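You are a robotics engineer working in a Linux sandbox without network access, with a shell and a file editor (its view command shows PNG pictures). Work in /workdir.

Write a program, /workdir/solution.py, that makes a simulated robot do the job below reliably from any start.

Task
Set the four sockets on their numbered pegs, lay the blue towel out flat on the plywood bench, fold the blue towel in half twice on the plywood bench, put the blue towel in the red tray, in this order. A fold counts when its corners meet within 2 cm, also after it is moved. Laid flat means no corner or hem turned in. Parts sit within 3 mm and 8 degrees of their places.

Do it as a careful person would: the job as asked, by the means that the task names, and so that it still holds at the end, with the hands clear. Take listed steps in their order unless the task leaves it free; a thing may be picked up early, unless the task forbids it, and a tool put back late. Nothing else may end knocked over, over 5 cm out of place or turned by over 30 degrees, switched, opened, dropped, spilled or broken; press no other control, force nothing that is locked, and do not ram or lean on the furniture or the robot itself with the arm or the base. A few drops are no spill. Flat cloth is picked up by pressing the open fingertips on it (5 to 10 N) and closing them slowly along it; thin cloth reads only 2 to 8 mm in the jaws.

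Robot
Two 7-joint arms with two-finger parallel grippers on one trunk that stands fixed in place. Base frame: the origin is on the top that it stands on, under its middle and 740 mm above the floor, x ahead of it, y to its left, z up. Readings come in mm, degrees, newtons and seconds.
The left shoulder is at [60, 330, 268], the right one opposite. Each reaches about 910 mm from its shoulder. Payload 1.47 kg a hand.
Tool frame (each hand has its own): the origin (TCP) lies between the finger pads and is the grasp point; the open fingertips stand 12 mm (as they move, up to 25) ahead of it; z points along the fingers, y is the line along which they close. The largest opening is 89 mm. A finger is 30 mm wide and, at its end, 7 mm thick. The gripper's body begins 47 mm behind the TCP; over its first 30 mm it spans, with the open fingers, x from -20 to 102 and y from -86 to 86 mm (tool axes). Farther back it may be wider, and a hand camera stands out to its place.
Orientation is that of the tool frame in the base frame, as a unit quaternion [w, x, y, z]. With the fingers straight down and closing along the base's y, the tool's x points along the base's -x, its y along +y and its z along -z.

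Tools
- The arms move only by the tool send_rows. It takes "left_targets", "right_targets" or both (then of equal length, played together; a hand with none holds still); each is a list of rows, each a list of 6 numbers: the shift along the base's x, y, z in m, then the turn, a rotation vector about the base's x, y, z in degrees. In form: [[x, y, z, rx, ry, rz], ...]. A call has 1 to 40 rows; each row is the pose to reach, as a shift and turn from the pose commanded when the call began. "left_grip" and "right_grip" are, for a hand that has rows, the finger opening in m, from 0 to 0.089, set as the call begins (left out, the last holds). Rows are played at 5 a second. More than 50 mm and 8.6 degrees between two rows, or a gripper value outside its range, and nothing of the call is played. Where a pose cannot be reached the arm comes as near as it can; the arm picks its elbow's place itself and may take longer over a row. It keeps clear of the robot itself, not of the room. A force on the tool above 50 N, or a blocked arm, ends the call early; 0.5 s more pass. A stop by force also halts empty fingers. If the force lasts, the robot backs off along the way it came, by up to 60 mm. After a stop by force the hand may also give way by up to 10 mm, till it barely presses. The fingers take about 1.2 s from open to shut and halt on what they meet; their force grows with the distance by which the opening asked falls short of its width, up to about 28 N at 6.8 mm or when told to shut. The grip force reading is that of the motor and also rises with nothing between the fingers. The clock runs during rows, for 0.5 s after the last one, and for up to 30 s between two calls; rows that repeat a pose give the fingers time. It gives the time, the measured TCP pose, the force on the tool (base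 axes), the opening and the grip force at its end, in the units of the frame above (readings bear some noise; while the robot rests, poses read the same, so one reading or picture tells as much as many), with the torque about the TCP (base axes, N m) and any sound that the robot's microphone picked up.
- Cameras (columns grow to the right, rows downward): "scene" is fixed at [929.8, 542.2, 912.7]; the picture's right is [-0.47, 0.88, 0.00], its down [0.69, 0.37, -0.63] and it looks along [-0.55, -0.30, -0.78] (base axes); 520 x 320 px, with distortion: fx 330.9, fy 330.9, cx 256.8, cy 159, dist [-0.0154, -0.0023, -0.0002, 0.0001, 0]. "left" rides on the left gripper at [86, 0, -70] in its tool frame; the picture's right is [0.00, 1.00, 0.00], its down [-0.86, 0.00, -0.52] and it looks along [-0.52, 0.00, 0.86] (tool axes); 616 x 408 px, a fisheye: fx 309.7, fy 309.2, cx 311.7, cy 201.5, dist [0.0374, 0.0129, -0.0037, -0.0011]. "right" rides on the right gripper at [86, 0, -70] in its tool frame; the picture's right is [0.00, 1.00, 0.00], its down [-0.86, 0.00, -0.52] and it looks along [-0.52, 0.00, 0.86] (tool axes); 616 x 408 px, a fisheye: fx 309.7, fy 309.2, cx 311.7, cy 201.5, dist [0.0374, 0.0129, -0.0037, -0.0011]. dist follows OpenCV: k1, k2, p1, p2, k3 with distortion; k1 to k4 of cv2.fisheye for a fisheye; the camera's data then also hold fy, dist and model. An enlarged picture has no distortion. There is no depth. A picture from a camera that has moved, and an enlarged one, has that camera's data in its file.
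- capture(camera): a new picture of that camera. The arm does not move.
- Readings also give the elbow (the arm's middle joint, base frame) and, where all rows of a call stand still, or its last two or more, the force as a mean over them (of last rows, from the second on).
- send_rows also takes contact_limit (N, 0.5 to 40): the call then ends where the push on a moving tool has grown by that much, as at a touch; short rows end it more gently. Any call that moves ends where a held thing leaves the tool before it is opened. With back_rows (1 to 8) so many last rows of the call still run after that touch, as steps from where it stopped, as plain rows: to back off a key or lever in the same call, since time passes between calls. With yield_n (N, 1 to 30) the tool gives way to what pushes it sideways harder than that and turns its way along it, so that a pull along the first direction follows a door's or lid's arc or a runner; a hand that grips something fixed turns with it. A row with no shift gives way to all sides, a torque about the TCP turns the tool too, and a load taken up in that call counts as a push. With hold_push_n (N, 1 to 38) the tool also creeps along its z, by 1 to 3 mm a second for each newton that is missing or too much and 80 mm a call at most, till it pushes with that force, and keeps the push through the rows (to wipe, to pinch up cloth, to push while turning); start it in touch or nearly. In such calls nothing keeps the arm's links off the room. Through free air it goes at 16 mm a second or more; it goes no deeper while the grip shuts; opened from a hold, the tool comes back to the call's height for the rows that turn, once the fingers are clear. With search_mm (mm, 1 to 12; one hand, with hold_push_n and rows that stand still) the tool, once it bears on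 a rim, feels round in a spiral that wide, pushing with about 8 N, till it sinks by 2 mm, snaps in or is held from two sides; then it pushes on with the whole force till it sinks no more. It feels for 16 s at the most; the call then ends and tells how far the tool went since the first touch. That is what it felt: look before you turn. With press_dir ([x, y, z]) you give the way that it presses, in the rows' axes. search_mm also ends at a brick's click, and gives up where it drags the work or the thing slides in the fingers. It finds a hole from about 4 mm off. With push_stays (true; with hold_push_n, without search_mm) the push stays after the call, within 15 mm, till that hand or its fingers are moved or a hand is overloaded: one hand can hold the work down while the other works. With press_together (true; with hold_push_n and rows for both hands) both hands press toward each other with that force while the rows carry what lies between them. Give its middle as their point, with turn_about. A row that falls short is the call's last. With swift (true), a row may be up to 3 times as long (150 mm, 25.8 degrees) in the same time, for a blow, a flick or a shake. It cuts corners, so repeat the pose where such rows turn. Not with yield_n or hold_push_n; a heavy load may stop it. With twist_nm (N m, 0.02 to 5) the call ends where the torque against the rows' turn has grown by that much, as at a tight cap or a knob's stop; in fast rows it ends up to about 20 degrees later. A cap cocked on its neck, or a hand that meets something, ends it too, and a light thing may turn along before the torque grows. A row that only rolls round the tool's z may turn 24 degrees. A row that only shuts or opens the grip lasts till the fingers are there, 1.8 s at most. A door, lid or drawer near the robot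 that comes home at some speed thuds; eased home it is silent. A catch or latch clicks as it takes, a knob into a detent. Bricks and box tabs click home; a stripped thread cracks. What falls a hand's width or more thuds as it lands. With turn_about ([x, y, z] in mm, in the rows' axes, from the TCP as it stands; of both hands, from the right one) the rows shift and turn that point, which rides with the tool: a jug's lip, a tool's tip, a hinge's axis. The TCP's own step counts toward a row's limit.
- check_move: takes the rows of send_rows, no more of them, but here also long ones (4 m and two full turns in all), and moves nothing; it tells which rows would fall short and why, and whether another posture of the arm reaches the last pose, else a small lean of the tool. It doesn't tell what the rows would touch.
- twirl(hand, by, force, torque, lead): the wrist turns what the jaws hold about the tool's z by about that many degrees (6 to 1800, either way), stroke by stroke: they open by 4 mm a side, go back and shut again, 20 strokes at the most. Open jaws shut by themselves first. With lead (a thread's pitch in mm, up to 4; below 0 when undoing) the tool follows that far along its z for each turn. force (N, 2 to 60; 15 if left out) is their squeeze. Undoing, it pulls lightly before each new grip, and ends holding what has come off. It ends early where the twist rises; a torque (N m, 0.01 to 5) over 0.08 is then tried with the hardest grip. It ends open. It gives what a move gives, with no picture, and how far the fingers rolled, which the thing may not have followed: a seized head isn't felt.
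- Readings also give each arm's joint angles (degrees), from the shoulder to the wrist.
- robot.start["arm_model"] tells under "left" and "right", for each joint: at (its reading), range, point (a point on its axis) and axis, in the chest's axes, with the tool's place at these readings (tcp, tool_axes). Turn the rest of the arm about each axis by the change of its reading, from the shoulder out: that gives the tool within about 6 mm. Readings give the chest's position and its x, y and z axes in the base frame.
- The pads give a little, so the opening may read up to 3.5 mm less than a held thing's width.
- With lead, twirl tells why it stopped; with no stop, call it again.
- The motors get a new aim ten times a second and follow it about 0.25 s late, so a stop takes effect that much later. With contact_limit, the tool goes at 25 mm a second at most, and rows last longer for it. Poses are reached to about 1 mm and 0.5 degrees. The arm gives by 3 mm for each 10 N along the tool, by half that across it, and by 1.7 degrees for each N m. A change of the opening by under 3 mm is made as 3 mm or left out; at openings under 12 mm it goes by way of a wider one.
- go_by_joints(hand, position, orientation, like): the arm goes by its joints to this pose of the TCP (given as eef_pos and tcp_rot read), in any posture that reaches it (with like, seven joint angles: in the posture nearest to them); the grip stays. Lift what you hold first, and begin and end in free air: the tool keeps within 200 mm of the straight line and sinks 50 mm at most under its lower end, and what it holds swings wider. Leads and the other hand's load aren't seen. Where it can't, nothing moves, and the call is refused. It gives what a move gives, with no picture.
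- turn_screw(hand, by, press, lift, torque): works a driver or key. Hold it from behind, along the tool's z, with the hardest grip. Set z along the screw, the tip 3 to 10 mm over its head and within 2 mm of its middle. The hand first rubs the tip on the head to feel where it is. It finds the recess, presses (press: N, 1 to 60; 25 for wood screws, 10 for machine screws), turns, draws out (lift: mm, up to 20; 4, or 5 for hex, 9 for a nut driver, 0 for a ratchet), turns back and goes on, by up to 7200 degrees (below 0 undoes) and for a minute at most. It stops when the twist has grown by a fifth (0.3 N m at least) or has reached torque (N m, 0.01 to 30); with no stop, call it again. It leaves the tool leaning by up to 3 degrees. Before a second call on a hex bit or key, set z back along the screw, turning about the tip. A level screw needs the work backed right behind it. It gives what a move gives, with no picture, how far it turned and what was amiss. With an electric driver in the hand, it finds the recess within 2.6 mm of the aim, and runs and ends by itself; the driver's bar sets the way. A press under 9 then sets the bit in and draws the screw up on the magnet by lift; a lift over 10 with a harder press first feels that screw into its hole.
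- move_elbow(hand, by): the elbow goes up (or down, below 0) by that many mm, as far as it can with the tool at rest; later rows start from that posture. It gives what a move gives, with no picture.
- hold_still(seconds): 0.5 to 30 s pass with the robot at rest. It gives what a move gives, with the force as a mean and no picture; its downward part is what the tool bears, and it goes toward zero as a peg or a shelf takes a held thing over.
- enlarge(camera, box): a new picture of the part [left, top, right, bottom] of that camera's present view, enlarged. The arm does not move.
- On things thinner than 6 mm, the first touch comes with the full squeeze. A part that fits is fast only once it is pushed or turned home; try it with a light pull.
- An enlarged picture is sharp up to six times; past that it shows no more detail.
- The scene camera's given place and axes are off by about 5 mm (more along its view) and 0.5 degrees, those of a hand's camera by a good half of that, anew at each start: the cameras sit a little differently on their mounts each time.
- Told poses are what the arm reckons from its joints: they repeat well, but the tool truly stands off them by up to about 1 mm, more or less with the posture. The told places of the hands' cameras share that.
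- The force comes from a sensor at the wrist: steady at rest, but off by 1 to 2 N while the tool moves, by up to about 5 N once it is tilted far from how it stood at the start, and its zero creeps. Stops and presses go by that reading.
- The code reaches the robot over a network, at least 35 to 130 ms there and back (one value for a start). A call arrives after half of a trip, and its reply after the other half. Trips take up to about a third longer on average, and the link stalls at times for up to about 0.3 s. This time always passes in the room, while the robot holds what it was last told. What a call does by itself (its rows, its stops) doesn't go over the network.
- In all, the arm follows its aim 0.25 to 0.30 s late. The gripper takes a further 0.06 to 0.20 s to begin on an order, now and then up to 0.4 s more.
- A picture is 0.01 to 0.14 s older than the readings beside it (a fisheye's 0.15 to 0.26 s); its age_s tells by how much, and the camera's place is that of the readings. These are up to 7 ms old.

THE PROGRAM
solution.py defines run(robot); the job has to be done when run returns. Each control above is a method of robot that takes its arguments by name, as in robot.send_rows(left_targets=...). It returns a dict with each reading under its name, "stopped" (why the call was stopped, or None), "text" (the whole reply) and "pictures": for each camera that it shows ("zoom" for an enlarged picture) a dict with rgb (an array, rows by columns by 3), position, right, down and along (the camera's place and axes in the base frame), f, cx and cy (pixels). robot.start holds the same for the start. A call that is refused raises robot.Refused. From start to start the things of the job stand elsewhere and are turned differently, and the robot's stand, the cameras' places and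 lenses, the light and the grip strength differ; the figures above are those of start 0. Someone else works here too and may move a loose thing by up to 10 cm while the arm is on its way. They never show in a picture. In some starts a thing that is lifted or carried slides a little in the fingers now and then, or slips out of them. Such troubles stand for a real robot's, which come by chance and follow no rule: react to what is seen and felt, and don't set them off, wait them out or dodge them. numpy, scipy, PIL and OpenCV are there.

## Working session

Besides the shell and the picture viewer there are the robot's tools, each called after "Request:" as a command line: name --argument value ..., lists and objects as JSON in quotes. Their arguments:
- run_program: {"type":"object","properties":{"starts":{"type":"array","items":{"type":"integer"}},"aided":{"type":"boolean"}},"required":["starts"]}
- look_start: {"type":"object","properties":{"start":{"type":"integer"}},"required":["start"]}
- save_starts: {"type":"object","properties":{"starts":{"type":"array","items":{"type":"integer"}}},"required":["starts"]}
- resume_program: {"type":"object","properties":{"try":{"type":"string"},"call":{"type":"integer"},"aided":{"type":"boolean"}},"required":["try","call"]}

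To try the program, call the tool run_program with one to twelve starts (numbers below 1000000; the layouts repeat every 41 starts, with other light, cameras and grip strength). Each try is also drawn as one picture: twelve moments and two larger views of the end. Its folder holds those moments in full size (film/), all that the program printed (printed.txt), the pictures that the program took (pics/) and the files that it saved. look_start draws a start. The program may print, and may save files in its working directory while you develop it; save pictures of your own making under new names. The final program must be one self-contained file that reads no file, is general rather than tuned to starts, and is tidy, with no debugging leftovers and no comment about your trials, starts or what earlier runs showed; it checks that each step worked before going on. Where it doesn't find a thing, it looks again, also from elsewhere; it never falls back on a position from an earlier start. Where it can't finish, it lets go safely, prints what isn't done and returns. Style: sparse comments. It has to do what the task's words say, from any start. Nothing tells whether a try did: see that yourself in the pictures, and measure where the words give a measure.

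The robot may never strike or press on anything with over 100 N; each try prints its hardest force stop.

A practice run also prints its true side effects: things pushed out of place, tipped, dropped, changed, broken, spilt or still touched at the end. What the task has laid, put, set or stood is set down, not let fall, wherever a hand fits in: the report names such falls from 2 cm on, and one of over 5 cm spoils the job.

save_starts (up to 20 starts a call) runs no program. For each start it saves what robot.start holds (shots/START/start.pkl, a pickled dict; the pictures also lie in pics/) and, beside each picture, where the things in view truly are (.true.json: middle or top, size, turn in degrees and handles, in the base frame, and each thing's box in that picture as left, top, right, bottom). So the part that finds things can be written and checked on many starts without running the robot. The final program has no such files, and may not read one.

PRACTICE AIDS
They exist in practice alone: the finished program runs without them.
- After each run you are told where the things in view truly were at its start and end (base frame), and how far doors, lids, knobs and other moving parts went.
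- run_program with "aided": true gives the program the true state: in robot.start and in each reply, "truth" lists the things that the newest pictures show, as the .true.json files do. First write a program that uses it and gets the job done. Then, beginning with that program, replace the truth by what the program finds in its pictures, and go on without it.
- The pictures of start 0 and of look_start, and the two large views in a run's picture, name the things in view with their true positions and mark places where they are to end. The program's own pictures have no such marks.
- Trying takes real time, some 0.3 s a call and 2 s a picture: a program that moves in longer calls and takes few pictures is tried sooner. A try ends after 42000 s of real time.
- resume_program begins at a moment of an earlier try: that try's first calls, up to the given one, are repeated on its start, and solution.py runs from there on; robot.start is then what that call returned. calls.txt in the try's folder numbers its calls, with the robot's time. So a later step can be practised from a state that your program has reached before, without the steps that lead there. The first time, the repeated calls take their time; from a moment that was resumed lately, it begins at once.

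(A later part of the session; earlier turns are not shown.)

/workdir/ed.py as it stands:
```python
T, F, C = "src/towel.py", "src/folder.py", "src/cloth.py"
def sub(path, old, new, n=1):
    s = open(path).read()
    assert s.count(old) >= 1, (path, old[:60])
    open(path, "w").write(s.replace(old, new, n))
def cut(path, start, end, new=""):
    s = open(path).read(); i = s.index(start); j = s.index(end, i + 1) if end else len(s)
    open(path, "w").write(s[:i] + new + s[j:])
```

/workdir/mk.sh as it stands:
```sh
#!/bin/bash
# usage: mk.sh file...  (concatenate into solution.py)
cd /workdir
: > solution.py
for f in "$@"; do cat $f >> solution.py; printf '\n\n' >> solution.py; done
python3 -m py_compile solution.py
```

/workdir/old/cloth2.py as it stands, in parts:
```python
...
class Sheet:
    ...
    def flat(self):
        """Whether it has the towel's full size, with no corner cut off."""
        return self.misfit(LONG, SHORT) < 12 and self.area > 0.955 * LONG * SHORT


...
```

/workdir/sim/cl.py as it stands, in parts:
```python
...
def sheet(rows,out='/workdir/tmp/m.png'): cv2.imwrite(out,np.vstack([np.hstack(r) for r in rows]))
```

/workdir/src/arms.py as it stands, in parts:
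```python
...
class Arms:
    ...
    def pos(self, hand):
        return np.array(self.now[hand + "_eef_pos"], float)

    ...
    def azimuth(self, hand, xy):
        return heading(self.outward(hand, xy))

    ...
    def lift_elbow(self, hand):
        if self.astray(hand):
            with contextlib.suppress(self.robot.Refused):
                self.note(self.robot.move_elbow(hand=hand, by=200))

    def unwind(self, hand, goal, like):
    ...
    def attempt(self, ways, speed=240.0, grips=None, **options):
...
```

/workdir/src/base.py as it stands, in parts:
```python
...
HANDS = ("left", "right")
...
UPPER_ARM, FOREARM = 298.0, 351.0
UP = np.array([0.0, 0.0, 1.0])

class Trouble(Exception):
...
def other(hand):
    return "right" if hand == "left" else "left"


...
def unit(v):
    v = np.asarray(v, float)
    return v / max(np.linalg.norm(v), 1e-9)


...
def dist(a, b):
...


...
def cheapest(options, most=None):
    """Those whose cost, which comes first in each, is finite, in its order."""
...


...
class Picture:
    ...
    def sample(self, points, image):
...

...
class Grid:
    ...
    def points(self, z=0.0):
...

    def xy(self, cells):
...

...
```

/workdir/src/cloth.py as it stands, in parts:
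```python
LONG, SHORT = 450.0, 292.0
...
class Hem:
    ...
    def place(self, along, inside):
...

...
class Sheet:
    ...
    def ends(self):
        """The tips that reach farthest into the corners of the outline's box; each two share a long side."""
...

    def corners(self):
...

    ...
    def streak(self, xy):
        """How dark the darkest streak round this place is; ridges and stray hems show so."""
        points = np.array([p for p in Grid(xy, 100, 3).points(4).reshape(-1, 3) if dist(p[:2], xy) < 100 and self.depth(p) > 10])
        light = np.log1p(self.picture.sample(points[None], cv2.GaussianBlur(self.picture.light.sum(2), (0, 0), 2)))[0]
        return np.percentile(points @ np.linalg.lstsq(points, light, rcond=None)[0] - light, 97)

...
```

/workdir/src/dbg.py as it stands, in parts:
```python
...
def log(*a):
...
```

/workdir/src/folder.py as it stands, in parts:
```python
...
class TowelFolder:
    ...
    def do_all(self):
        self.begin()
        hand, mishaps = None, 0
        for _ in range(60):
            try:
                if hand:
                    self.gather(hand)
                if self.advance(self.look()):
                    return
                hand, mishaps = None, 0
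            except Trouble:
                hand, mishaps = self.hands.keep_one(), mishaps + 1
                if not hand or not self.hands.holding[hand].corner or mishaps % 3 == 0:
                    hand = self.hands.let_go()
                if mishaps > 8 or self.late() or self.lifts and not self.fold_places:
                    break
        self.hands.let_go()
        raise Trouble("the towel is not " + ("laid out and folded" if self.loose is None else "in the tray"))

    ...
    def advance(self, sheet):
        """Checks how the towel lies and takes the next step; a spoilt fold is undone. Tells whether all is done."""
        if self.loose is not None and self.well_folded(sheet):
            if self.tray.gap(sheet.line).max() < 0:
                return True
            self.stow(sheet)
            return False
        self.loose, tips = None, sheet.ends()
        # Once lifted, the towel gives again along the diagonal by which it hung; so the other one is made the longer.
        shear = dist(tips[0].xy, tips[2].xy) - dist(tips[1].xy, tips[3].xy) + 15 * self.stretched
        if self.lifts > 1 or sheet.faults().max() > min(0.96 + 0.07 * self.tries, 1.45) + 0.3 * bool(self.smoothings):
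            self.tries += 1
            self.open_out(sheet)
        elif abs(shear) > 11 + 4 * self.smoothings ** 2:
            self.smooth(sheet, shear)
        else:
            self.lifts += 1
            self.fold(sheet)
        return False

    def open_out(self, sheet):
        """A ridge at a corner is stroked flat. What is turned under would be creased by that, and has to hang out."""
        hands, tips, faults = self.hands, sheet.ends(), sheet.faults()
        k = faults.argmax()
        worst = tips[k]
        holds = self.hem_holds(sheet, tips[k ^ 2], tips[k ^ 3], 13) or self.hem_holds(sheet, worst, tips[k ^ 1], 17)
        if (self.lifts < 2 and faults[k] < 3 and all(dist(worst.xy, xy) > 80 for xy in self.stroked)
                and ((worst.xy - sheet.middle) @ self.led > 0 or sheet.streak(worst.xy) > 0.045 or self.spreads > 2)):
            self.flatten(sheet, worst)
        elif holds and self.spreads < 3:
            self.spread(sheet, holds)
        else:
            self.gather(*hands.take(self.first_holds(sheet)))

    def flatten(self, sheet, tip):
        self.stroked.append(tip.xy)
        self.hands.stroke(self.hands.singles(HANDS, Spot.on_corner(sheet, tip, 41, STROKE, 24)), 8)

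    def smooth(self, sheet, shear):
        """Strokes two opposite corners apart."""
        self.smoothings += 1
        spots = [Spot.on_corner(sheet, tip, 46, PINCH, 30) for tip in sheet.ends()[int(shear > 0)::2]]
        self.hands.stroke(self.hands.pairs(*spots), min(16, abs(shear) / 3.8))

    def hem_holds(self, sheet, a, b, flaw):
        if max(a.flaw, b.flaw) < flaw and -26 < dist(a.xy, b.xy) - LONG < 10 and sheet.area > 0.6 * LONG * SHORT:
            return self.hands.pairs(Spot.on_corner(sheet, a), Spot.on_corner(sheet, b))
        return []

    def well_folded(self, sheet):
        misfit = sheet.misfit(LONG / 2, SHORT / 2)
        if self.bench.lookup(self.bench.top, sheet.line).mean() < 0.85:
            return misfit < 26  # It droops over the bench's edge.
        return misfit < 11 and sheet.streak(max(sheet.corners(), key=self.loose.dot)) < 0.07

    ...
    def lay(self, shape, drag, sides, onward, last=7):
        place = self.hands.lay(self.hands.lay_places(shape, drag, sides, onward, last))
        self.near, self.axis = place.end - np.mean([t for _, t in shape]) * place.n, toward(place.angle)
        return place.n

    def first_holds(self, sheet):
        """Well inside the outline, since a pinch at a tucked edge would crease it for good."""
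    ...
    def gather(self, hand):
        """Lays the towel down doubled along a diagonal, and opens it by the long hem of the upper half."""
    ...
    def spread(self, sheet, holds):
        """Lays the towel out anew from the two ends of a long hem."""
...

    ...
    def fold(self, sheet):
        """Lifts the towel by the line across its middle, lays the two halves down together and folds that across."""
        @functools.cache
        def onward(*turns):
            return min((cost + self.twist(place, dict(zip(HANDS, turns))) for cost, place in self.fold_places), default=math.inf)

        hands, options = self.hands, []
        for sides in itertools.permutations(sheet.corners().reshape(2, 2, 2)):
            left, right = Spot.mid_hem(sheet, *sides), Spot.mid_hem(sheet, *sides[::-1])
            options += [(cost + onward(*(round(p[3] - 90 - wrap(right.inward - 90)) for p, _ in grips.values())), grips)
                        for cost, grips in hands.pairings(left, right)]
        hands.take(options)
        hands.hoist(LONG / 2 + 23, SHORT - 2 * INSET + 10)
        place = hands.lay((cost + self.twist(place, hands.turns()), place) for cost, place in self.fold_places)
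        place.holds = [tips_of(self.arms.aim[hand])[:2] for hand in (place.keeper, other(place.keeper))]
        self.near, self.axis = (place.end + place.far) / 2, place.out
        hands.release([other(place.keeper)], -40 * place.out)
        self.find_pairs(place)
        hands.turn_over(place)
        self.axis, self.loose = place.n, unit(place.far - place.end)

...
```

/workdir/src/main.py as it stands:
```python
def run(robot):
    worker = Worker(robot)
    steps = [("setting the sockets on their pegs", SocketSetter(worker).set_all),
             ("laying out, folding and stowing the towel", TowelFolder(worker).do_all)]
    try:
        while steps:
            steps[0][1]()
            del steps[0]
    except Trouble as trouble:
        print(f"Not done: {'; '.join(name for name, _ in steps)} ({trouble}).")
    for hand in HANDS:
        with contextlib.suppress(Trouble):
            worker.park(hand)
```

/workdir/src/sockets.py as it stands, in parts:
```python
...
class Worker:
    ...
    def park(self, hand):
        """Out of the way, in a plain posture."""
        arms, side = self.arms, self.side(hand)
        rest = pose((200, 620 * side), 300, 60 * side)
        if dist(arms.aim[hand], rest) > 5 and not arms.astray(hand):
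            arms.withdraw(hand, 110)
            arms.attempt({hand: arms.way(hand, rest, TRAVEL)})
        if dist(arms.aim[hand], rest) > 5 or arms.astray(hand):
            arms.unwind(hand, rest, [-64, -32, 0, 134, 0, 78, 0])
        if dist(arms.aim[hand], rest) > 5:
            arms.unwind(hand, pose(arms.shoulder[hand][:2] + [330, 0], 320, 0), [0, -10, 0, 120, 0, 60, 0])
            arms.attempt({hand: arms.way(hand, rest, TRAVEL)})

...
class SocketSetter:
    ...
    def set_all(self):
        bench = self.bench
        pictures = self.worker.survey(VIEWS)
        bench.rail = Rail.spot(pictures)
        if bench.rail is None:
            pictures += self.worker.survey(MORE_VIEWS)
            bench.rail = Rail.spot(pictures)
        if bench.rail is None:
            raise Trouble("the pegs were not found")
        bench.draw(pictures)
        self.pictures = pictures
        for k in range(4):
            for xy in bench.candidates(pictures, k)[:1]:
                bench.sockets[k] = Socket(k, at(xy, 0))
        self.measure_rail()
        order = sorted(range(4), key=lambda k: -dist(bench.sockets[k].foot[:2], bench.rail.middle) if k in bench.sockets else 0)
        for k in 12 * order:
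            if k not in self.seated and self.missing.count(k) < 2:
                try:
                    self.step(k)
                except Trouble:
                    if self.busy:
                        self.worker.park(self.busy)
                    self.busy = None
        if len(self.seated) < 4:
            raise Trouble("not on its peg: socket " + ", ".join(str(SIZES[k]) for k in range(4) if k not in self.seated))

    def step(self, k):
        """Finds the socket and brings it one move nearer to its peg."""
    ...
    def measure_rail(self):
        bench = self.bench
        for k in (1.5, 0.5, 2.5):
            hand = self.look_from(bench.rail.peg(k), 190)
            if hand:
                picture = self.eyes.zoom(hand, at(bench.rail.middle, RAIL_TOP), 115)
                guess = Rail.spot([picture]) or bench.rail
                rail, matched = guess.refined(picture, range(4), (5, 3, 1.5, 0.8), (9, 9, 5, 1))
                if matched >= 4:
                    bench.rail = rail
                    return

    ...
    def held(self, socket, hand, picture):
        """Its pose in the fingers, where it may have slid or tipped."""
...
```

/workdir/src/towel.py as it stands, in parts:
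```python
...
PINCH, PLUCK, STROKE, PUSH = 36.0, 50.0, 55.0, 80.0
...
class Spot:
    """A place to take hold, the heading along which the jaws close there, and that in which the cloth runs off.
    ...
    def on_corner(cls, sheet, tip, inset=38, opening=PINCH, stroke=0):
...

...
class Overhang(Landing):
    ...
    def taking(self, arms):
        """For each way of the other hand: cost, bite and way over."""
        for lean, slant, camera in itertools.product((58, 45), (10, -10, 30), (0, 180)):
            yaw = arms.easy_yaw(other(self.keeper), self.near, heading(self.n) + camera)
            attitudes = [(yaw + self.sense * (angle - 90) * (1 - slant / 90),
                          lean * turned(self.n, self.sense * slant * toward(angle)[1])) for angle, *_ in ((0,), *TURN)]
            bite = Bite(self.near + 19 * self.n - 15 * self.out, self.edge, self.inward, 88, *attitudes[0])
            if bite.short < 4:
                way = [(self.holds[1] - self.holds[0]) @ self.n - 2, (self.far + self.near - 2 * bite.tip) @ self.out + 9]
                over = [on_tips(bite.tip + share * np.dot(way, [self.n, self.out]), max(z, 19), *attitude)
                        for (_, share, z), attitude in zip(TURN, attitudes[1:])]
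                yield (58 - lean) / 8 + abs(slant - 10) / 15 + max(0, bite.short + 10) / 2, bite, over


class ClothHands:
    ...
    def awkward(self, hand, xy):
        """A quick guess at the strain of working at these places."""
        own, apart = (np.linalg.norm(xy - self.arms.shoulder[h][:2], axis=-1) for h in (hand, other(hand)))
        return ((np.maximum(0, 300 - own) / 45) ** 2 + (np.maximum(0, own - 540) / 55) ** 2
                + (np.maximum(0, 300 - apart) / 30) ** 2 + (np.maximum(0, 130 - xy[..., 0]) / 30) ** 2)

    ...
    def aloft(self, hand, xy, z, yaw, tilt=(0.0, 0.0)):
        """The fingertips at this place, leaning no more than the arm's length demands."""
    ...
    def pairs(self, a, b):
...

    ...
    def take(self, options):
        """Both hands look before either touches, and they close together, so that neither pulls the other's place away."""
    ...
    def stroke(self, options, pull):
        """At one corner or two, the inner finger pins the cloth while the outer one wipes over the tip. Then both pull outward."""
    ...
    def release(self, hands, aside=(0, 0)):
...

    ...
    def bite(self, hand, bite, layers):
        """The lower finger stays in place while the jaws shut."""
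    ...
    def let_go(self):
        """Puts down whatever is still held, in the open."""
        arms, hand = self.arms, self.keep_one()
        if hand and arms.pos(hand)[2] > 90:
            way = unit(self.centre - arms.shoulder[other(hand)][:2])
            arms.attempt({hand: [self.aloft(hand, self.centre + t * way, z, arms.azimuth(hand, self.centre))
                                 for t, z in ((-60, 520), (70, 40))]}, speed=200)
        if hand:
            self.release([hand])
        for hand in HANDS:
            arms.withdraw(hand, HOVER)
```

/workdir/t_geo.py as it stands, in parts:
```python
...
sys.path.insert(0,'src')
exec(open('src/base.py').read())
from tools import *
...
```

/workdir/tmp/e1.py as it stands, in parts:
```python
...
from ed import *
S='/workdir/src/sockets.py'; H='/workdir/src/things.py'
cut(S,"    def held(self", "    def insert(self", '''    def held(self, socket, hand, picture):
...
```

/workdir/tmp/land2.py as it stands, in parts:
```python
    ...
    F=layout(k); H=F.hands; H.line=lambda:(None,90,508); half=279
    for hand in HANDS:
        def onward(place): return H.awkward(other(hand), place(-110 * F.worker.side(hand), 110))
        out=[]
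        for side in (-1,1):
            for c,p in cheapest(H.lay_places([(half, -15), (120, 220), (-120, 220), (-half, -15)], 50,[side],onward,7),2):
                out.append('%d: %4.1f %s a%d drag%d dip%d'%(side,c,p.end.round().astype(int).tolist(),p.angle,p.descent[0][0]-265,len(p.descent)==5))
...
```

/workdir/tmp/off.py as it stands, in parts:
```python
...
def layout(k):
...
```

```bash
cd /workdir; cat tmp/off.py; for r in 135_start300 135_start304 135_start308 134_start222 134_start211 134_start218 134_start235; do echo == $r; grep -E "Land\(|STEP (unpinch|take_peak)|TROUBLE in gather" runs/$r/log.txt | sed 's/.*lay  -> //; s/.*STEP //; s/.*TROUBLE/T/' | cut -c1-50 | tr '\n' ';'; echo; done
```

```text
import sys,glob,pickle,time,json,os; sys.path.insert(0,'/workdir'); os.chdir('/workdir/tmp')
from solution import *
def things(k):
    out={}
    for f in sorted(glob.glob(f'/workdir/shots/{k}/pics/*.true.json')):
        for t in json.load(open(f))['things']:
            if 'top' in t or t['name'] not in out: out[t['name']]=t
    return out
def layout(k):
    T=things(k); b=T['plywood bench']; c=np.array(b['top'][:2]); e=toward(b['yaw'])
    A=Arms.__new__(Arms); A.shoulder={'left':np.array([60,330,268.]),'right':np.array([60,-330,268.])}; A.now={'t':0}
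    W=Worker.__new__(Worker); W.arms=A; W.eyes=None; W.bench=B=Bench()
    L,S=np.array(b['size'])/2+5
    B.corners=np.array([c+i*L*e+j*S*across(e) for i,j in ((-1,-1),(1,-1),(1,1),(-1,1))])
    xy=B.grid.points()[...,:2]-c; B.top=(abs(xy@e)<L)&(abs(xy@across(e))<S); B.wall=xy@across(e)>S-15
    B.cloth=np.zeros_like(B.top)
    B.rail=Rail(c-402*e-140*across(e),b['yaw']+90); B.sockets={k: Socket(k, at(B.rail.peg(k), 12)) for k in range(4)}
    F=TowelFolder(W); F.tray=Tray.__new__(Tray); t=T['red tray']; F.tray.middle=np.array(t['top'][:2]); F.tray.yaw=t['yaw']+90; F.hands.map_room(F.tray)
    F.stand={45:'A',90:'B',-90:'D'}[round(b['yaw'])]; F.find_edge=lambda e,i:e
    return F
if __name__=='__main__':
  ims=[]
  for k in range(41):
    F=layout(k); t=time.time(); F.plan_folds(); P=F.fold_places; B=F.bench; H=F.hands
    print(k,F.stand,B.corners.mean(0).round(),F.tray.middle.round(),round(F.tray.yaw),len(P),round(time.time()-t,1),[(round(c,1),p.keeper[0],p.skew,p.near.round().tolist()) for c,p in P[:1]],sorted({(p.keeper[0],p.skew) for c,p in P}))
    im=np.zeros(B.grid.shape+(3,),np.uint8); im[B.top]=(120,160,200); im[H.clear<0]=(0,0,160); im[B.wall]=(160,80,0)
    for c,p in P[:1]:
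        q=np.array([p.near,p.far,p.far+225*p.n,p.near+225*p.n]); cv2.polylines(im,[(B.grid.cells(q)).astype(np.int32)],True,(255,255,255),1)
    im=np.ascontiguousarray(im[::-1][60:300,60:235]); cv2.putText(im,str(k),(0,15),0,0.5,(255,255,255)); ims.append(im)
  while len(ims)%9: ims.append(0*ims[0])
  cv2.imwrite('m.png',np.vstack([np.hstack(ims[i:i+9]) for i in range(0,len(ims),9)]))
== 135_start300
Land([460. 140.] 90 n [ 1. -0.]);take_peak;Land([220.  60.] 70 n [-0.9  0.3]);take_peak;T in gather: the towel cannot be lifted there;T in gather: a move was cut short: right hand out ;Land([220.  60.] 70 n [-0.9  0.3]);take_peak;T in gather: a move was cut short: right hand out ;Land([220. 100.] 70 n [-0.9  0.3]);take_peak;Land([420.   0.] 90 n [ 1. -0.]);unpinch;Land([420.   0.] 90 n [ 1. -0.]);unpinch;
== 135_start304
Land([460.  80.] 90 n [ 1. -0.]);take_peak;Land([220.   0.] 90 n [-1.  0.]);unpinch;
== 135_start308
Land([460. 160.] 90 n [ 1. -0.]);take_peak;Land([460. 160.] 90 n [ 1. -0.]);take_peak;Land([240.  20.] 110 n [-0.9 -0.3]);take_peak;Land([220.  60.] 70 n [-0.9  0.3]);take_peak;Land([420.  40.] 90 n [ 1. -0.]);unpinch;Land([460. 160.] 90 n [ 1. -0.]);take_peak;Land([460. 160.] 90 n [ 1. -0.]);take_peak;T in gather: a move was cut short: right hand out ;Land([460. 160.] 90 n [ 1. -0.]);take_peak;Land([460. 160.] 90 n [ 1. -0.]);take_peak;Land([220.  60.] 70 n [-0.9  0.3]);take_peak;Land([220.  60.] 70 n [-0.9  0.3]);take_peak;Land([420.   0.] 90 n [ 1. -0.]);unpinch;Land([460. 160.] 90 n [ 1. -0.]);take_peak;T in gather: the towel slipped;
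== 134_start222
Land([460.  80.] 90 n [ 1. -0.]);take_peak;Land([460.  80.] 90 n [ 1. -0.]);take_peak;Land([460.  80.] 90 n [ 1. -0.]);take_peak;Land([460.  80.] 90 n [ 1. -0.]);take_peak;Land([460.  80.] 90 n [ 1. -0.]);take_peak;Land([460.  40.] 90 n [ 1. -0.]);take_peak;T in gather: no corner lies open;Land([460.  40.] 90 n [ 1. -0.]);take_peak;Land([460.  80.] 90 n [ 1. -0.]);take_peak;Land([460.  80.] 90 n [ 1. -0.]);take_peak;Land([460.  80.] 90 n [ 1. -0.]);take_peak;Land([460.  80.] 90 n [ 1. -0.]);take_peak;Land([460.  40.] 90 n [ 1. -0.]);take_peak;T in gather: no corner lies open;Land([460.  40.] 90 n [ 1. -0.]);take_peak;Land([460.  40.] 90 n [ 1. -0.]);take_peak;Land([460.  40.] 90 n [ 1. -0.]);take_peak;Land([460.  80.] 90 n [ 1. -0.]);take_peak;T in gather: a move was cut short: stopped in row ;
== 134_start211
T in gather: a move was cut short: stopped in row ;T in gather: no corner was caught;Land([ 460. -100.] 90 n [ 1. -0.]);take_peak;Land([ 460. -100.] 90 n [ 1. -0.]);take_peak;Land([220.   0.] 90 n [-1.  0.]);unpinch;
== 134_start218
Land([460. 140.] 90 n [ 1. -0.]);take_peak;Land([220.   0.] 90 n [-1.  0.]);unpinch;
== 134_start235
Land([460. -20.] 90 n [ 1. -0.]);take_peak;Land([460. -20.] 90 n [ 1. -0.]);take_peak;Land([220.   0.] 90 n [-1.  0.]);unpinch;
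```

```bash
cd /workdir/tmp; cat > dmap.py <<'E'
from off import *
ims=[]
for k in (2,38,13,0):
    F=layout(k); B=F.bench; H=F.hands
    print(k,B.corners.round().tolist(),F.tray.middle,F.tray.yaw,H.centre,H.spot)
    im=np.zeros(B.grid.shape+(3,),np.uint8); im[B.top]=(120,160,200); im[H.clear<0]=(0,0,160); im[B.wall]=(160,80,0)
    ims.append(cv2.resize(np.ascontiguousarray(im[::-1]),None,fx=1.4,fy=1.4))
cv2.imwrite('m.png',np.hstack(ims)); print(ims[0].shape,B.grid.step)
E
python3 dmap.py; grep -E "Land\(|TROUBLE|LOOK" ../runs/135_start325/log.txt | cut -c1-260
```

```text
2 [[-50.0, 400.0], [-50.0, -900.0], [650.0, -900.0], [650.0, 400.0]] [ 208. -663.] -2.0 [ 380. -300.] [300. -60.]
38 [[-50.0, 400.0], [-50.0, -900.0], [650.0, -900.0], [650.0, 400.0]] [ 216. -684.] -24.0 [ 380. -320.] [300. -60.]
13 [[500.0, -550.0], [500.0, 750.0], [-200.0, 750.0], [-200.0, -550.0]] [254. 539.] 168.0 [300. 200.] [280.   0.]
0 [[106.0, -460.0], [1025.0, 459.0], [530.0, 954.0], [-389.0, 35.0]] [542. 450.] 146.0 [360. 140.] [300.  20.]
(561, 421, 3) 5
[150.1 #26] LOOK Sheet(area 26.4 box 275x190 hid 0 ([ 328. -319.] a111 f10) ([ 333. -100.] a78 f7) ([ 165. -243.] a107 f16) ([ 183. -379.] a91 f4)) misfit [171, 99, 56] faults [17.7 18.  14.3 15.3]
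[238.9 #33 cpu1.1] lay  -> Land([340.   0.] 90 n [-1.  0.])
[295.6 #37 cpu0.7] lay  -> Land([340.   0.] 90 n [-1.  0.])
[351.4 #41 cpu0.7] lay  -> Land([340.   0.] 90 n [-1.  0.])
[389.1 #43 cpu0.8] lay  -> Land([ 500. -180.] 80 n [ 1.  -0.2])
[404.6 #44] LOOK Sheet(area 83.9 box 455x291 hid 0 ([600.  45.] a91 f4) ([315.  91.] a89 f5) ([ 304. -353.] a93 f4) ([ 491. -388.] a54 f19)) misfit [62, 101, 171] faults [1.2 7.  7.5 0.9]
[427.6 #46] TROUBLE in spread: a move was cut short: stopped in row 3 (left hand): the held thing left the tool; the commanded pose is now the measured one
[440.1 #47] LOOK Sheet(area 89.6 box 459x288 hid 0 ([590.  43.] a92 f4) ([306.  79.] a98 f4) ([ 288. -361.] a113 f14) ([ 504. -401.] a75 f11)) misfit [43, 108, 154] faults [0.9 5.2 5.2 0.9]
[487.3 #49 cpu0.8] lay  -> Land([ 440. -160.] 60 n [ 0.9 -0.5])
[502.8 #50] LOOK Sheet(area 92.3 box 452x292 hid 0 ([605.   8.] a93 f3) ([349. 140.] a93 f3) ([ 175. -268.] a101 f5) ([ 376. -374.] a82 f8)) misfit [33, 105, 151] faults [1.1 4.5 4.6 0.8]
[532.2 #52] TROUBLE in spread: the towel slipped
[622.6 #61 cpu0.7] lay  -> Land([340.   0.] 90 n [-1.  0.])
[661.6 #63 cpu0.6] lay  -> Land([460. -80.] 110 n [0.9 0.3])
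[677.6 #64] LOOK Sheet(area 96.7 box 451x293 hid 0 ([ 578. -256.] a91 f4) ([439. 164.] a89 f3) ([167.  70.] a91 f5) ([ 314. -349.] a87 f4)) misfit [9, 87, 134] faults [0.5 0.6 0.7 0.5]
[677.6 #64] TROUBLE in take: the towel is out of reach
[677.6 #64] TROUBLE in fold: the towel is out of reach
TROUBLE end the towel is not laid out and folded
```

View /workdir/tmp/m.png

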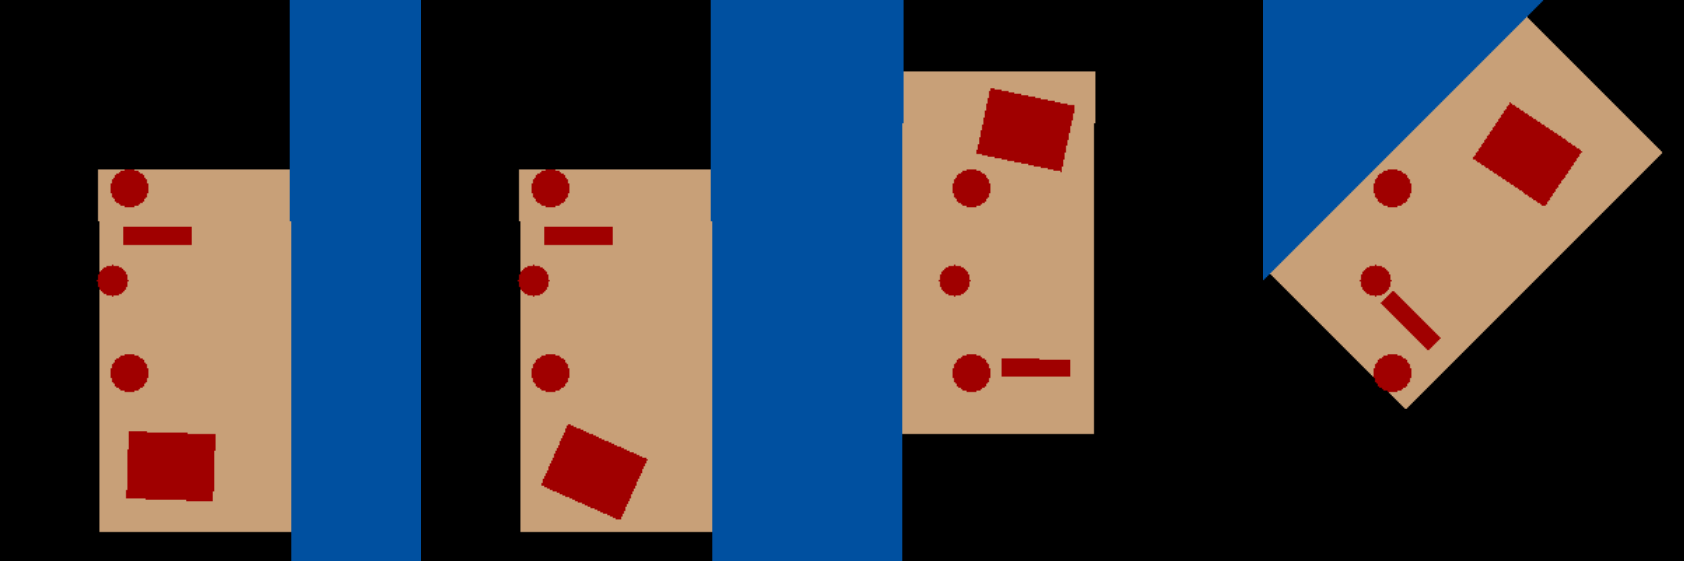

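```bash
cd /workdir; cat > tmp/seq.py <<'E'
import sys,re,glob,numpy as np
for d in sorted(sum((glob.glob(f'runs/{a}*') for a in sys.argv[1:]),[])):
    L=open(d+'/log.txt').read().split('\n'); out=[]
    if not any('STEP spread' in l for l in L): continue
    print(d[5:]); step=''
    for i,l in enumerate(L):
        if re.search('STEP (gather|spread|flatten|smooth|fold)',l): step=l.split('STEP ')[1]; land=''; held=''
        m=re.search(r'Land\(\[(.*?)\] (\d+) n \[(.*?)\]',l)
        if m: n=np.array(m[3].split(),float); land='n%4.0f'%np.degrees(np.arctan2(n[1],n[0]))
        if 'take  -> {' in l and step=='spread': held=' '.join('(%d,%d)'%tuple(np.array(x.split(),float)[:2]) for x in re.findall(r'\(\[(.*?)\]',l))
        if 'LOOK' in l and step and step not in('fold','smooth'):
            tips=re.findall(r'\(\[ *(-?\d+)\. +(-?\d+)\.\] a(\d+) f(\d+)\)',l)
            print('  ',step[:4],land.ljust(5),held.ljust(22),re.search(r'area ([\d.]+)',l)[1],' '.join(f'({x},{y})f{f}' for x,y,a,f in tips if int(f)>5).ljust(50),l.split('faults')[1])
E
python3 tmp/seq.py 133 134 135 | cut -c1-170
```

```text
133_start130
   gath n -37                        93.7 (613,154)f12 (426,297)f11                           [3.9 1.7 0.6 3.9]
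   spre n -37 (575,144) (330,-152)   97.3 (622,162)f7 (412,325)f11 (120,-11)f6                [1.6 0.9 0.7 1.6]
   spre n -37 (584,154) (335,-144)   94.9 (627,150)f11                                        [2.1 0.6 0.4 2.3]
   flat                              95.7 (635,146)f6                                         [1.4 0.6 0.4 1.4]
   spre n 143 (437,291) (167,11)     99.8                                                     [0.5 0.4 0.4 0.4]
133_start131
   gath n  37                        90.8 (592,86)f6                                          [0.7 3.5 3.5 1.1]
   spre n -37 (331,401) (554,90)     93.6 (631,152)f6                                         [0.5 2.2 2.3 0.7]
   flat                              96.3 (402,310)f6                                         [0.7 1.2 1.2 0.6]
   spre n 143 (405,272) (171,-42)    97.9 (108,11)f6                                          [0.4 0.8 0.7 0.4]
133_start133
   gath n -37                        93.2 (608,134)f9                                         [3.5 1.2 0.8 3.6]
   spre n 143 (416,245) (149,-34)    99.1 (97,6)f6                                            [0.5 0.7 0.5 0.5]
133_start134
   gath n  37                        95.5 (413,-69)f12 (591,70)f13                            [1.8 4.1 4.1 0.5]
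   spre n -37 (323,391) (558,89)     97.6 (159,39)f19 (159,2)f15                              [1.2 2.4 2.3 0.5]
   spre n -37 (604,173) (353,-124)   96.4 (171,2)f20 (177,-35)f18                             [0.9 2.5 2.5 0.7]
   spre n -37 (607,170) (367,-136)   95.5 (365,-167)f7 (165,-5)f16                            [2.6 1.9 1.9 2.8]
   flat                              95.4 (369,-166)f7 (455,349)f7 (165,1)f13                 [2.5 1.8 1.7 2.6]
133_start136
   gath n 180                        75.4 (457,-217)f6 (215,214)f25 (182,193)f21              [8.  2.4 1.3 7.8]
   spre       (346,187) (427,-192)   17.8 (386,131)f16 (375,281)f10 (287,291)f33 (230,280)f13 (233,174)f22  [19.2 19.1 22.8 22.8]
133_start139
   gath n -37                        96.0 (610,172)f6 (369,325)f11                            [1.1 0.8 0.6 0.8]
   spre n -37 (572,167) (342,-143)   98.2 (604,145)f8 (382,321)f9 (336,-192)f6                [1.2 0.5 0.9 1.6]
   flat                              98.3 (633,149)f6 (413,323)f13                            [1.3 0.6 0.5 0.6]
   gath n  37                        97.9                                                     [0.8 0.7 0.5 0.6]
133_start140
   gath n 180                        75.5 (188,229)f15 (171,195)f23 (199,-205)f26             [2.4 8.3 8.  2.3]
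   spre n  -0 (417,189) (346,-184)   97.3 (223,230)f15                                        [1.8 0.7 0.5 1.7]
   spre n  -0 (453,195) (441,-194)   98.2 (208,226)f16                                        [1.6 0.7 0.4 1.2]
   spre n  -0 (446,199) (440,-194)   98.1 (466,-220)f6 (208,226)f15                           [1.5 0.8 0.6 1.2]
134_start205
   gath n -37                        75.8 (339,-187)f7 (619,113)f8                            [6.1 1.8 3.2 6.3]
   spre n 143 (481,235) (178,-12)    98.6 (607,173)f6                                         [0.5 0.4 0.5 0.6]
134_start209
   gath n -37                        88.2 (587,176)f13                                        [6.2 1.  0.8 6.3]
   spre n 127 (426,268) (149,-4)     98.5 (628,128)f7 (108,66)f6                              [0.6 0.9 0.7 0.7]
134_start210
   gath n  37                        96.5 (612,85)f12 (408,-79)f14                            [1.2 2.1 2.  0.5]
   spre n -37 (328,390) (575,92)     99.1 (357,-169)f8 (151,11)f12                            [0.8 1.2 1.  0.4]
   spre n -37 (608,173) (356,-130)   99.1 (351,-148)f6 (159,18)f11                            [0.8 2.6 2.6 1.1]
134_start213
   gath n  37                        81.0 (468,1)f13 (578,76)f21                              [6.3 6.6 4.6 1.8]
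   gath n  37                        79.9 (622,129)f14 (343,429)f7                            [1.2 5.  5.2 3.6]
   spre n 143 (176,236) (476,-6)     98.0 (384,333)f8 (102,-4)f6 (312,-180)f9                 [1.3 1.1 1.1 0.9]
   flat                              98.4 (309,-171)f11 (103,8)f6                             [0.8 0.8 1.3 0.5]
   spre n 143 (384,314) (140,13)     98.4 (307,-177)f10                                       [0.5 0.9 1.1 0.5]
134_start214
   gath n  37                        97.0 (403,-73)f9                                         [1.2 2.4 2.3 0.9]
   spre n -37 (333,393) (568,88)     98.3 (155,4)f10 (354,-156)f7                             [0.9 2.4 2.4 0.7]
   flat                              98.5 (645,161)f6 (156,19)f14                             [1.  1.4 0.6 0.7]
   spre n -37 (607,160) (359,-144)   96.4 (167,-11)f13 (358,-156)f10                          [0.9 3.8 4.  0.9]
   spre n 143 (432,321) (203,-2)     89.0 (409,389)f11                                        [1.5 2.6 2.6 1.4]
   flat                              89.9 (407,377)f9                                         [1.1 2.5 2.5 1. ]
   flat                              89.5 (405,374)f9                                         [1.3 2.5 2.5 1.2]
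135_start300
   gath n 162                        60.5 (449,87)f6 (282,320)f19 (98,-170)f31                [ 1.8  3.3 16.4 16.3]
   gath n  -0                        90.0 (249,193)f20                                        [4.7 2.2 0.6 4.5]
   spre n  -0 (438,188) (445,-198)   99.1                                                     [0.5 0.5 0.5 0.4]
135_start301
   gath                              14.7 (360,74)f9 (380,213)f9 (283,231)f21 (257,194)f45 (241,94)f13  [23.6 23.5 23.7 23.7]
   gath n  37                        95.6 (421,-59)f13 (611,84)f11 (362,-54)f15               [3.  3.1 1.5 0.8]
   spre n -37 (335,390) (573,90)     97.5 (141,5)f14 (148,-44)f15 (330,-204)f10               [1.5 2.2 1.2 0.5]
   spre n -37 (583,129) (330,-166)   98.5 (361,-164)f7 (165,44)f15                            [1.7 2.2 1.3 0.3]
   spre n -37 (608,177) (359,-126)   97.8 (165,43)f16 (169,-3)f16                             [1.7 2.2 1.5 0.3]
   flat                              98.3 (138,47)f15                                         [1.6 2.2 1.3 0.4]
   gath n -37                        96.0 (351,-169)f6 (449,319)f16 (135,10)f7                [3.  1.1 0.7 2.9]
   flat                              97.1 (354,-167)f6 (639,165)f6 (454,328)f16 (135,11)f6    [2.9 1.2 0.8 2.7]
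   spre n -37 (601,158) (349,-129)   95.1 (455,296)f17 (419,294)f19                           [2.  1.6 0.5 2. ]
   flat                              94.5 (469,291)f17                                        [3.  0.8 0.5 3.1]
   spre n -37 (600,128) (342,-161)   88.3 (495,315)f15 (165,25)f7                             [5.9 1.4 1.3 5.9]
   spre n -37 (609,167) (356,-126)   91.9 (637,172)f10 (490,320)f15 (157,28)f6 (355,-166)f6   [6.1 1.3 1.5 6.2]
135_start302
   gath n -37                        92.9 (638,172)f11 (499,286)f20                           [3.6 3.4 0.9 3.2]
   spre n -37 (601,163) (357,-132)   95.0 (625,144)f6                                         [2.5 0.5 0.6 2.8]
   flat                              94.8 (634,139)f9                                         [2.4 0.5 0.6 2.6]
   spre n 127 (442,271) (170,-10)    98.0 (117,90)f8                                          [0.5 0.8 0.8 0.3]
135_start305
   gath n -37                        88.9 (588,146)f16                                        [4.9 0.8 0.7 5.3]
   spre n 143 (418,238) (145,-39)    95.6 (603,159)f7                                         [1.2 2.7 2.6 0.7]
   flat                              95.8 (594,153)f8                                         [1.2 2.5 2.5 0.8]
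   spre n -37 (556,148) (301,-142)   97.8 (121,-39)f8                                         [0.6 1.  1.  0.3]
135_start308
   gath n  -0                        73.3 (484,-173)f9 (516,224)f21 (475,228)f24              [7.6 1.9 3.8 7.8]
   spre                              73.3 (474,-176)f10 (518,221)f19 (326,239)f14             [7.5 2.2 3.6 7.7]
   gath n  -0                        92.7 (466,-208)f6 (475,225)f6 (210,256)f6 (199,-191)f14  [1.7 1.6 1.5 1.7]
   flat                              97.2 (202,-188)f11                                       [0.8 1.5 1.4 0.3]
135_start309
   gath n -37                        92.7 (632,183)f7 (438,325)f9                             [3.5 1.3 0.7 3.6]
   spre n 143 (431,286) (172,2)      98.1 (436,385)f16                                        [1.5 0.8 0.4 1.4]
   flat                              99.0 (436,413)f16                                        [1.5 0.8 0.3 1.4]
   spre n -37 (611,249) (371,-63)    91.3 (437,341)f9                                         [3.1 2.1 2.3 3.1]
   spre n 143 (439,302) (188,0)      99.9 (435,395)f13                                        [1.3 0.9 0.5 0.8]
   flat                              100.2 (436,402)f11                                        [1.2 0.9 0.5 0.8]
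   gath n -37                        92.5 (413,326)f12 (354,-170)f6                           [1.5 1.9 2.1 1.5]
   flat                              92.4 (633,170)f6 (410,323)f14                            [1.4 2.  2.2 1.2]
   spre n -37 (595,164) (350,-139)   90.8 (441,333)f13 (362,-168)f9                           [4.  0.7 0.9 3.9]
   spre n -37 (588,181) (354,-130)   89.6 (626,191)f10 (473,332)f13 (357,-166)f6              [6.  0.8 0.9 6. ]
   spre n 127 (471,294) (185,28)     98.7 (459,366)f12                                        [1.4 0.5 0.4 1. ]
135_start325
   gath n -11                        83.9 (491,-388)f19                                       [1.2 7.  7.5 0.9]
   spre       (340,62) (330,-325)    89.6 (288,-361)f14 (504,-401)f11                         [0.9 5.2 5.2 0.9]
   spre n -29 (557,23) (493,-364)    92.3 (376,-374)f8                                        [1.1 4.5 4.6 0.8]
   gath n  18                        96.7                                                     [0.5 0.6 0.7 0.5]
```

```bash
cd /workdir; (cd tmp; python3 land2.py > land_before.txt); python3 - <<'E'
from ed import *
sub(F, '''            except Trouble:
                hand, mishaps''', '''            except Trouble as trouble:
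                print(f"Setback at {self.arms.now['t']:.0f} s: {trouble}.")
                hand, mishaps''')
sub(F, '''("laid out and folded" if self.loose is None else "in the tray"))''',
       '''("in the tray" if self.loose is not None else "folded" if self.lifts else "laid flat"))''')
sub(F, "+ 15 * self.stretched", "+ 14 * self.stretched")
sub(F, "0.96 + 0.07 * self.tries", "0.96 + 0.04 * self.tries")
sub(F, "11 + 4 * self.smoothings ** 2", "10 + 2 * self.smoothings ** 2")
cut(F, "    def open_out", "    def flatten", '''    def open_out(self, sheet):
        """A ridge at a corner is stroked flat. What is turned under would be creased by that, and has to hang out."""
        hands, tips, faults = self.hands, sheet.ends(), sheet.faults()
        worst = tips[faults.argmax()]
        was_held = (worst.xy - sheet.middle) @ self.led > 0
        # By the nearer hem the towel is drawn in over the bench's edge, which irons it.
        hems = sorted((tips[:2], tips[2:]), key=lambda ends: (was_held and worst in ends, ends[0].xy[0] + ends[1].xy[0]))
        holds = self.hem_holds(sheet, *hems[0]) or self.hem_holds(sheet, *hems[1])
        if (self.lifts < 2 and faults.max() < 3 and all(dist(worst.xy, xy) > 80 for xy in self.stroked)
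                and (was_held or sheet.streak(worst.xy) > 0.045 or self.spreads > 2)):
            self.flatten(sheet, worst)
        elif holds and self.spreads < 3:
            self.spread(sheet, holds)
        else:
            self.gather(*hands.take(self.first_holds(sheet)))

''')
cut(F, "    def smooth", "    def well_folded", '''    def smooth(self, sheet, shear):
        """Strokes two opposite corners apart, or else one of them."""
        hands = self.hands
        self.smoothings += 1
        spots = [Spot.on_corner(sheet, tip, 46, PINCH, 30) for tip in sheet.ends()[int(shear > 0)::2]]
        singles = [option for spot in spots for option in hands.singles(HANDS, spot, 100)]
        hands.stroke(cheapest(hands.pairs(*spots), 9) + singles, min(14, (abs(shear) - 8) / 3.6))

    def hem_holds(self, sheet, a, b):
        if max(a.flaw, b.flaw) < 20 and -34 < dist(a.xy, b.xy) - LONG < 10 and sheet.area > 0.6 * LONG * SHORT:
            return self.hands.pairs(Spot.on_corner(sheet, a), Spot.on_corner(sheet, b))
        return []

''')
sub(F, '''        return place.n

    def first_holds''', '''        for hand in HANDS:
            self.arms.lift_elbow(hand)
        return place.n

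    def first_holds''')
sub(F, '''        hands, options = self.hands, []
        for sides in''', '''        if not self.fold_places:
            raise Trouble("no edge of the bench is within reach to fold at")
        hands, options = self.hands, []
        for sides in''')
cut(T, "        if hand and arms.pos(hand)[2] > 90:\n            way = unit", "        if hand:\n            self.release([hand])\n        for hand in HANDS:", '''        if hand and arms.pos(hand)[2] > 90:
            self.worker.park(other(hand))
            way = unit(self.centre - arms.shoulder[other(hand)][:2])
            down = [self.aloft(hand, self.centre + t * way, z, arms.azimuth(hand, self.centre)) for t, z in ((-60, 520), (70, 35))]
            if arms.attempt({hand: down}, speed=200):
                arms.unwind(hand, down[0], PLAIN)
                arms.attempt({hand: down}, speed=200)
''')
sub("src/base.py", "UP = np.array", "PLAIN = [0, -10, 0, 120, 0, 60, 0]  # Joint angles of an arm that points ahead.\nUP = np.array")
sub("src/sockets.py", "320, 0), [0, -10, 0, 120, 0, 60, 0])", "320, 0), PLAIN)")
sub(T, "        return ((np.maximum(0, 300 - own) / 45) ** 2 + (np.maximum(0, own - 540) / 55) ** 2\n",
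       "        return ((np.maximum(0, 300 - own) / 45) ** 2 + (np.maximum(0, 200 - own) / 7) ** 2 + (np.maximum(0, own - 540) / 55) ** 2\n")
sub(T, "@ self.n - 2, (self.far + self.near - 2 * bite.tip) @ self.out + 9]", "@ self.n, (self.far + self.near - 2 * bite.tip) @ self.out + 8]")
sub(C, "        light = np.log1p(self.picture.sample(points[None]", "        if len(points) < 10:\n            return 1.0\n        light = np.log1p(self.picture.sample(points[None]")
E
./mk.sh src/{base,arms,edges,eyes,things,bench,sockets,cloth,towel,folder,main}.py; cd tmp; python3 land2.py > land_after.txt; diff land_before.txt land_after.txt; cat ../looks.py | head -50
```

```text
7,16c7,16
< 6 B l -1:  5.0 [440, -100] a90 drag50 dip0 | -1:  5.0 [400, -100] a100 drag50 dip0 | 1:  4.8 [240, -60] a90 drag50 dip1 | 1:  5.9 [240, -20] a90 drag50 dip1
< 6 B r -1:  4.6 [400, -100] a100 drag50 dip0 | -1:  5.0 [440, -100] a90 drag50 dip0 | 1:  4.8 [240, -60] a90 drag50 dip1 | 1:  5.9 [240, -20] a90 drag50 dip1
< 13 B l -1:  4.4 [400, 120] a80 drag50 dip0 | -1:  4.7 [440, 120] a90 drag50 dip0 | 1:  3.1 [240, 100] a90 drag50 dip1 | 1:  4.8 [240, 60] a90 drag50 dip1
< 13 B r -1:  4.8 [440, 120] a90 drag50 dip0 | -1:  4.8 [460, 160] a90 drag50 dip0 | 1:  3.1 [240, 100] a90 drag50 dip1 | 1:  4.8 [240, 60] a90 drag50 dip1
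< 17 B l -1:  5.2 [400, 80] a80 drag50 dip0 | -1:  5.6 [400, 80] a80 drag5 dip0 | 1:  6.0 [260, 40] a90 drag50 dip1 | 1:  7.6 [220, 120] a50 drag50 dip0
< 17 B r -1:  5.4 [400, 80] a80 drag50 dip0 | -1:  5.6 [440, 80] a90 drag50 dip0 | 1:  6.0 [260, 40] a90 drag50 dip1 | 1:  7.6 [220, 120] a50 drag50 dip0
< 21 B l -1:  3.0 [440, 160] a90 drag50 dip0 | -1:  3.5 [400, 140] a80 drag50 dip0 | 1:  4.0 [240, 80] a90 drag50 dip1 | 1:  4.9 [220, 120] a60 drag50 dip0
< 21 B r -1:  3.3 [440, 160] a90 drag50 dip0 | -1:  4.0 [460, 200] a90 drag50 dip0 | 1:  4.0 [240, 80] a90 drag50 dip1 | 1:  4.9 [220, 120] a60 drag50 dip0
< 30 B l -1:  7.3 [460, -20] a90 drag50 dip0 | -1:  7.8 [460, -20] a90 drag5 dip0 | 1: 13.3 [240, -80] a140 drag50 dip0 | 1: 13.3 [240, 80] a40 drag50 dip0
< 30 B r -1:  7.3 [460, -20] a90 drag50 dip0 | -1:  7.8 [460, -20] a90 drag5 dip0 | 1: 13.3 [240, -80] a140 drag50 dip0 | 1: 13.3 [240, 80] a40 drag50 dip0
---
> 6 B l -1: 10.4 [360, -120] a110 drag5 dip0 | -1: 11.9 [320, -120] a120 drag5 dip0 | 1:  5.5 [260, -60] a90 drag50 dip1 | 1:  6.2 [260, -20] a90 drag50 dip1
> 6 B r -1:  8.8 [360, -120] a110 drag5 dip0 | -1: 10.1 [320, -120] a120 drag5 dip0 | 1:  5.5 [260, -60] a90 drag50 dip1 | 1:  6.2 [260, -20] a90 drag50 dip1
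> 13 B l -1:  7.6 [360, 120] a70 drag5 dip0 | -1: 10.0 [420, 160] a80 drag5 dip0 | 1:  4.4 [260, 100] a90 drag50 dip1 | 1:  5.5 [260, 60] a90 drag50 dip1
> 13 B r -1:  9.1 [360, 120] a70 drag5 dip0 | -1: 10.3 [420, 160] a80 drag5 dip0 | 1:  4.4 [260, 100] a90 drag50 dip1 | 1:  5.5 [260, 60] a90 drag50 dip1
> 17 B l -1:  8.8 [360, 120] a70 drag5 dip0 | -1: 11.5 [320, 100] a60 drag5 dip0 | 1:  6.0 [260, 40] a90 drag50 dip1 | 1:  7.6 [220, 120] a50 drag50 dip0
> 17 B r -1: 10.4 [360, 120] a70 drag5 dip0 | -1: 13.6 [320, 100] a60 drag5 dip0 | 1:  6.0 [260, 40] a90 drag50 dip1 | 1:  7.6 [220, 120] a50 drag50 dip0
> 21 B l -1:  6.2 [360, 140] a70 drag5 dip0 | -1:  6.8 [460, 200] a90 drag5 dip0 | 1:  4.4 [260, 100] a90 drag50 dip1 | 1:  4.9 [220, 120] a60 drag50 dip0
> 21 B r -1:  6.9 [460, 200] a90 drag5 dip0 | -1:  8.1 [360, 140] a70 drag5 dip0 | 1:  4.4 [260, 100] a90 drag50 dip1 | 1:  4.9 [220, 120] a60 drag50 dip0
> 30 B l -1: 20.3 [340, 40] a60 drag5 dip0 | -1: 20.5 [380, 40] a70 drag5 dip0 | 1: 13.7 [240, -80] a140 drag50 dip0 | 1: 13.7 [240, 80] a40 drag50 dip0
> 30 B r -1: 20.3 [340, -40] a120 drag5 dip0 | -1: 20.6 [380, 40] a70 drag5 dip0 | 1: 13.7 [240, -80] a140 drag50 dip0 | 1: 13.7 [240, 80] a40 drag50 dip0
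import sys,re,os
from lib import *
# looks.py run... : top-down rectified views at every LOOK
ims=[];lab=[]
for d in sys.argv[2:]:
    d,_,sel=d.partition(':'); d=d if d.startswith('runs') else 'runs/'+d.replace('_','_start')
    for n in (sel.split(',') if sel else re.findall(r'#(\d+)\] LOOK',open(d+'/log.txt').read())):
        P=dev(glob.glob(f'{d}/{int(n):03d}_*.pkl')[0]); t=[t for t in P.data['truth'] or [] if 'towel' in t['name']]
        m=np.argwhere(clothy(P)[:240]&(P.light[:240,:,2]>70))[:,::-1]
        c=np.array(t[0]['centre'])[:2] if t else P.on_plane(np.median(m,0),0)[:2]
        H=float(os.environ.get('H',310)); G=Grid(c,H,H/248); im=bgr(P.sample(G.points(2),P.rgb))
        if os.environ.get('K'):
            m=P.sample(G.points(2),clothy(P).astype(np.uint8))>0; g=im.astype(np.float32).sum(2); g/=np.median(g[m]); im//=2; im[m]=np.clip((g[m]-0.7)/0.5*255,0,255)[:,None]
        for k,q in enumerate(t[0]['own_corners'] if t else []):
            u=G.cells(q).round().astype(int); cv2.circle(im,tuple(u.tolist()),3,(0,255,255),1)
        im=np.ascontiguousarray(im[::-1])
        for k,q in enumerate(t[0]['own_corners'] if t else []):
            u=G.cells(q).round().astype(int); cv2.putText(im,str(k),(int(u[0])+6,int(im.shape[0]-u[1])),0,0.6,(0,255,255),1)
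        ims.append(im); lab.append(d.split('_start')[1]+' #'+n)
cols=int(sys.argv[1]); mont(ims,'tmp/m.png',cols,min(400,1600//cols),lab)
```

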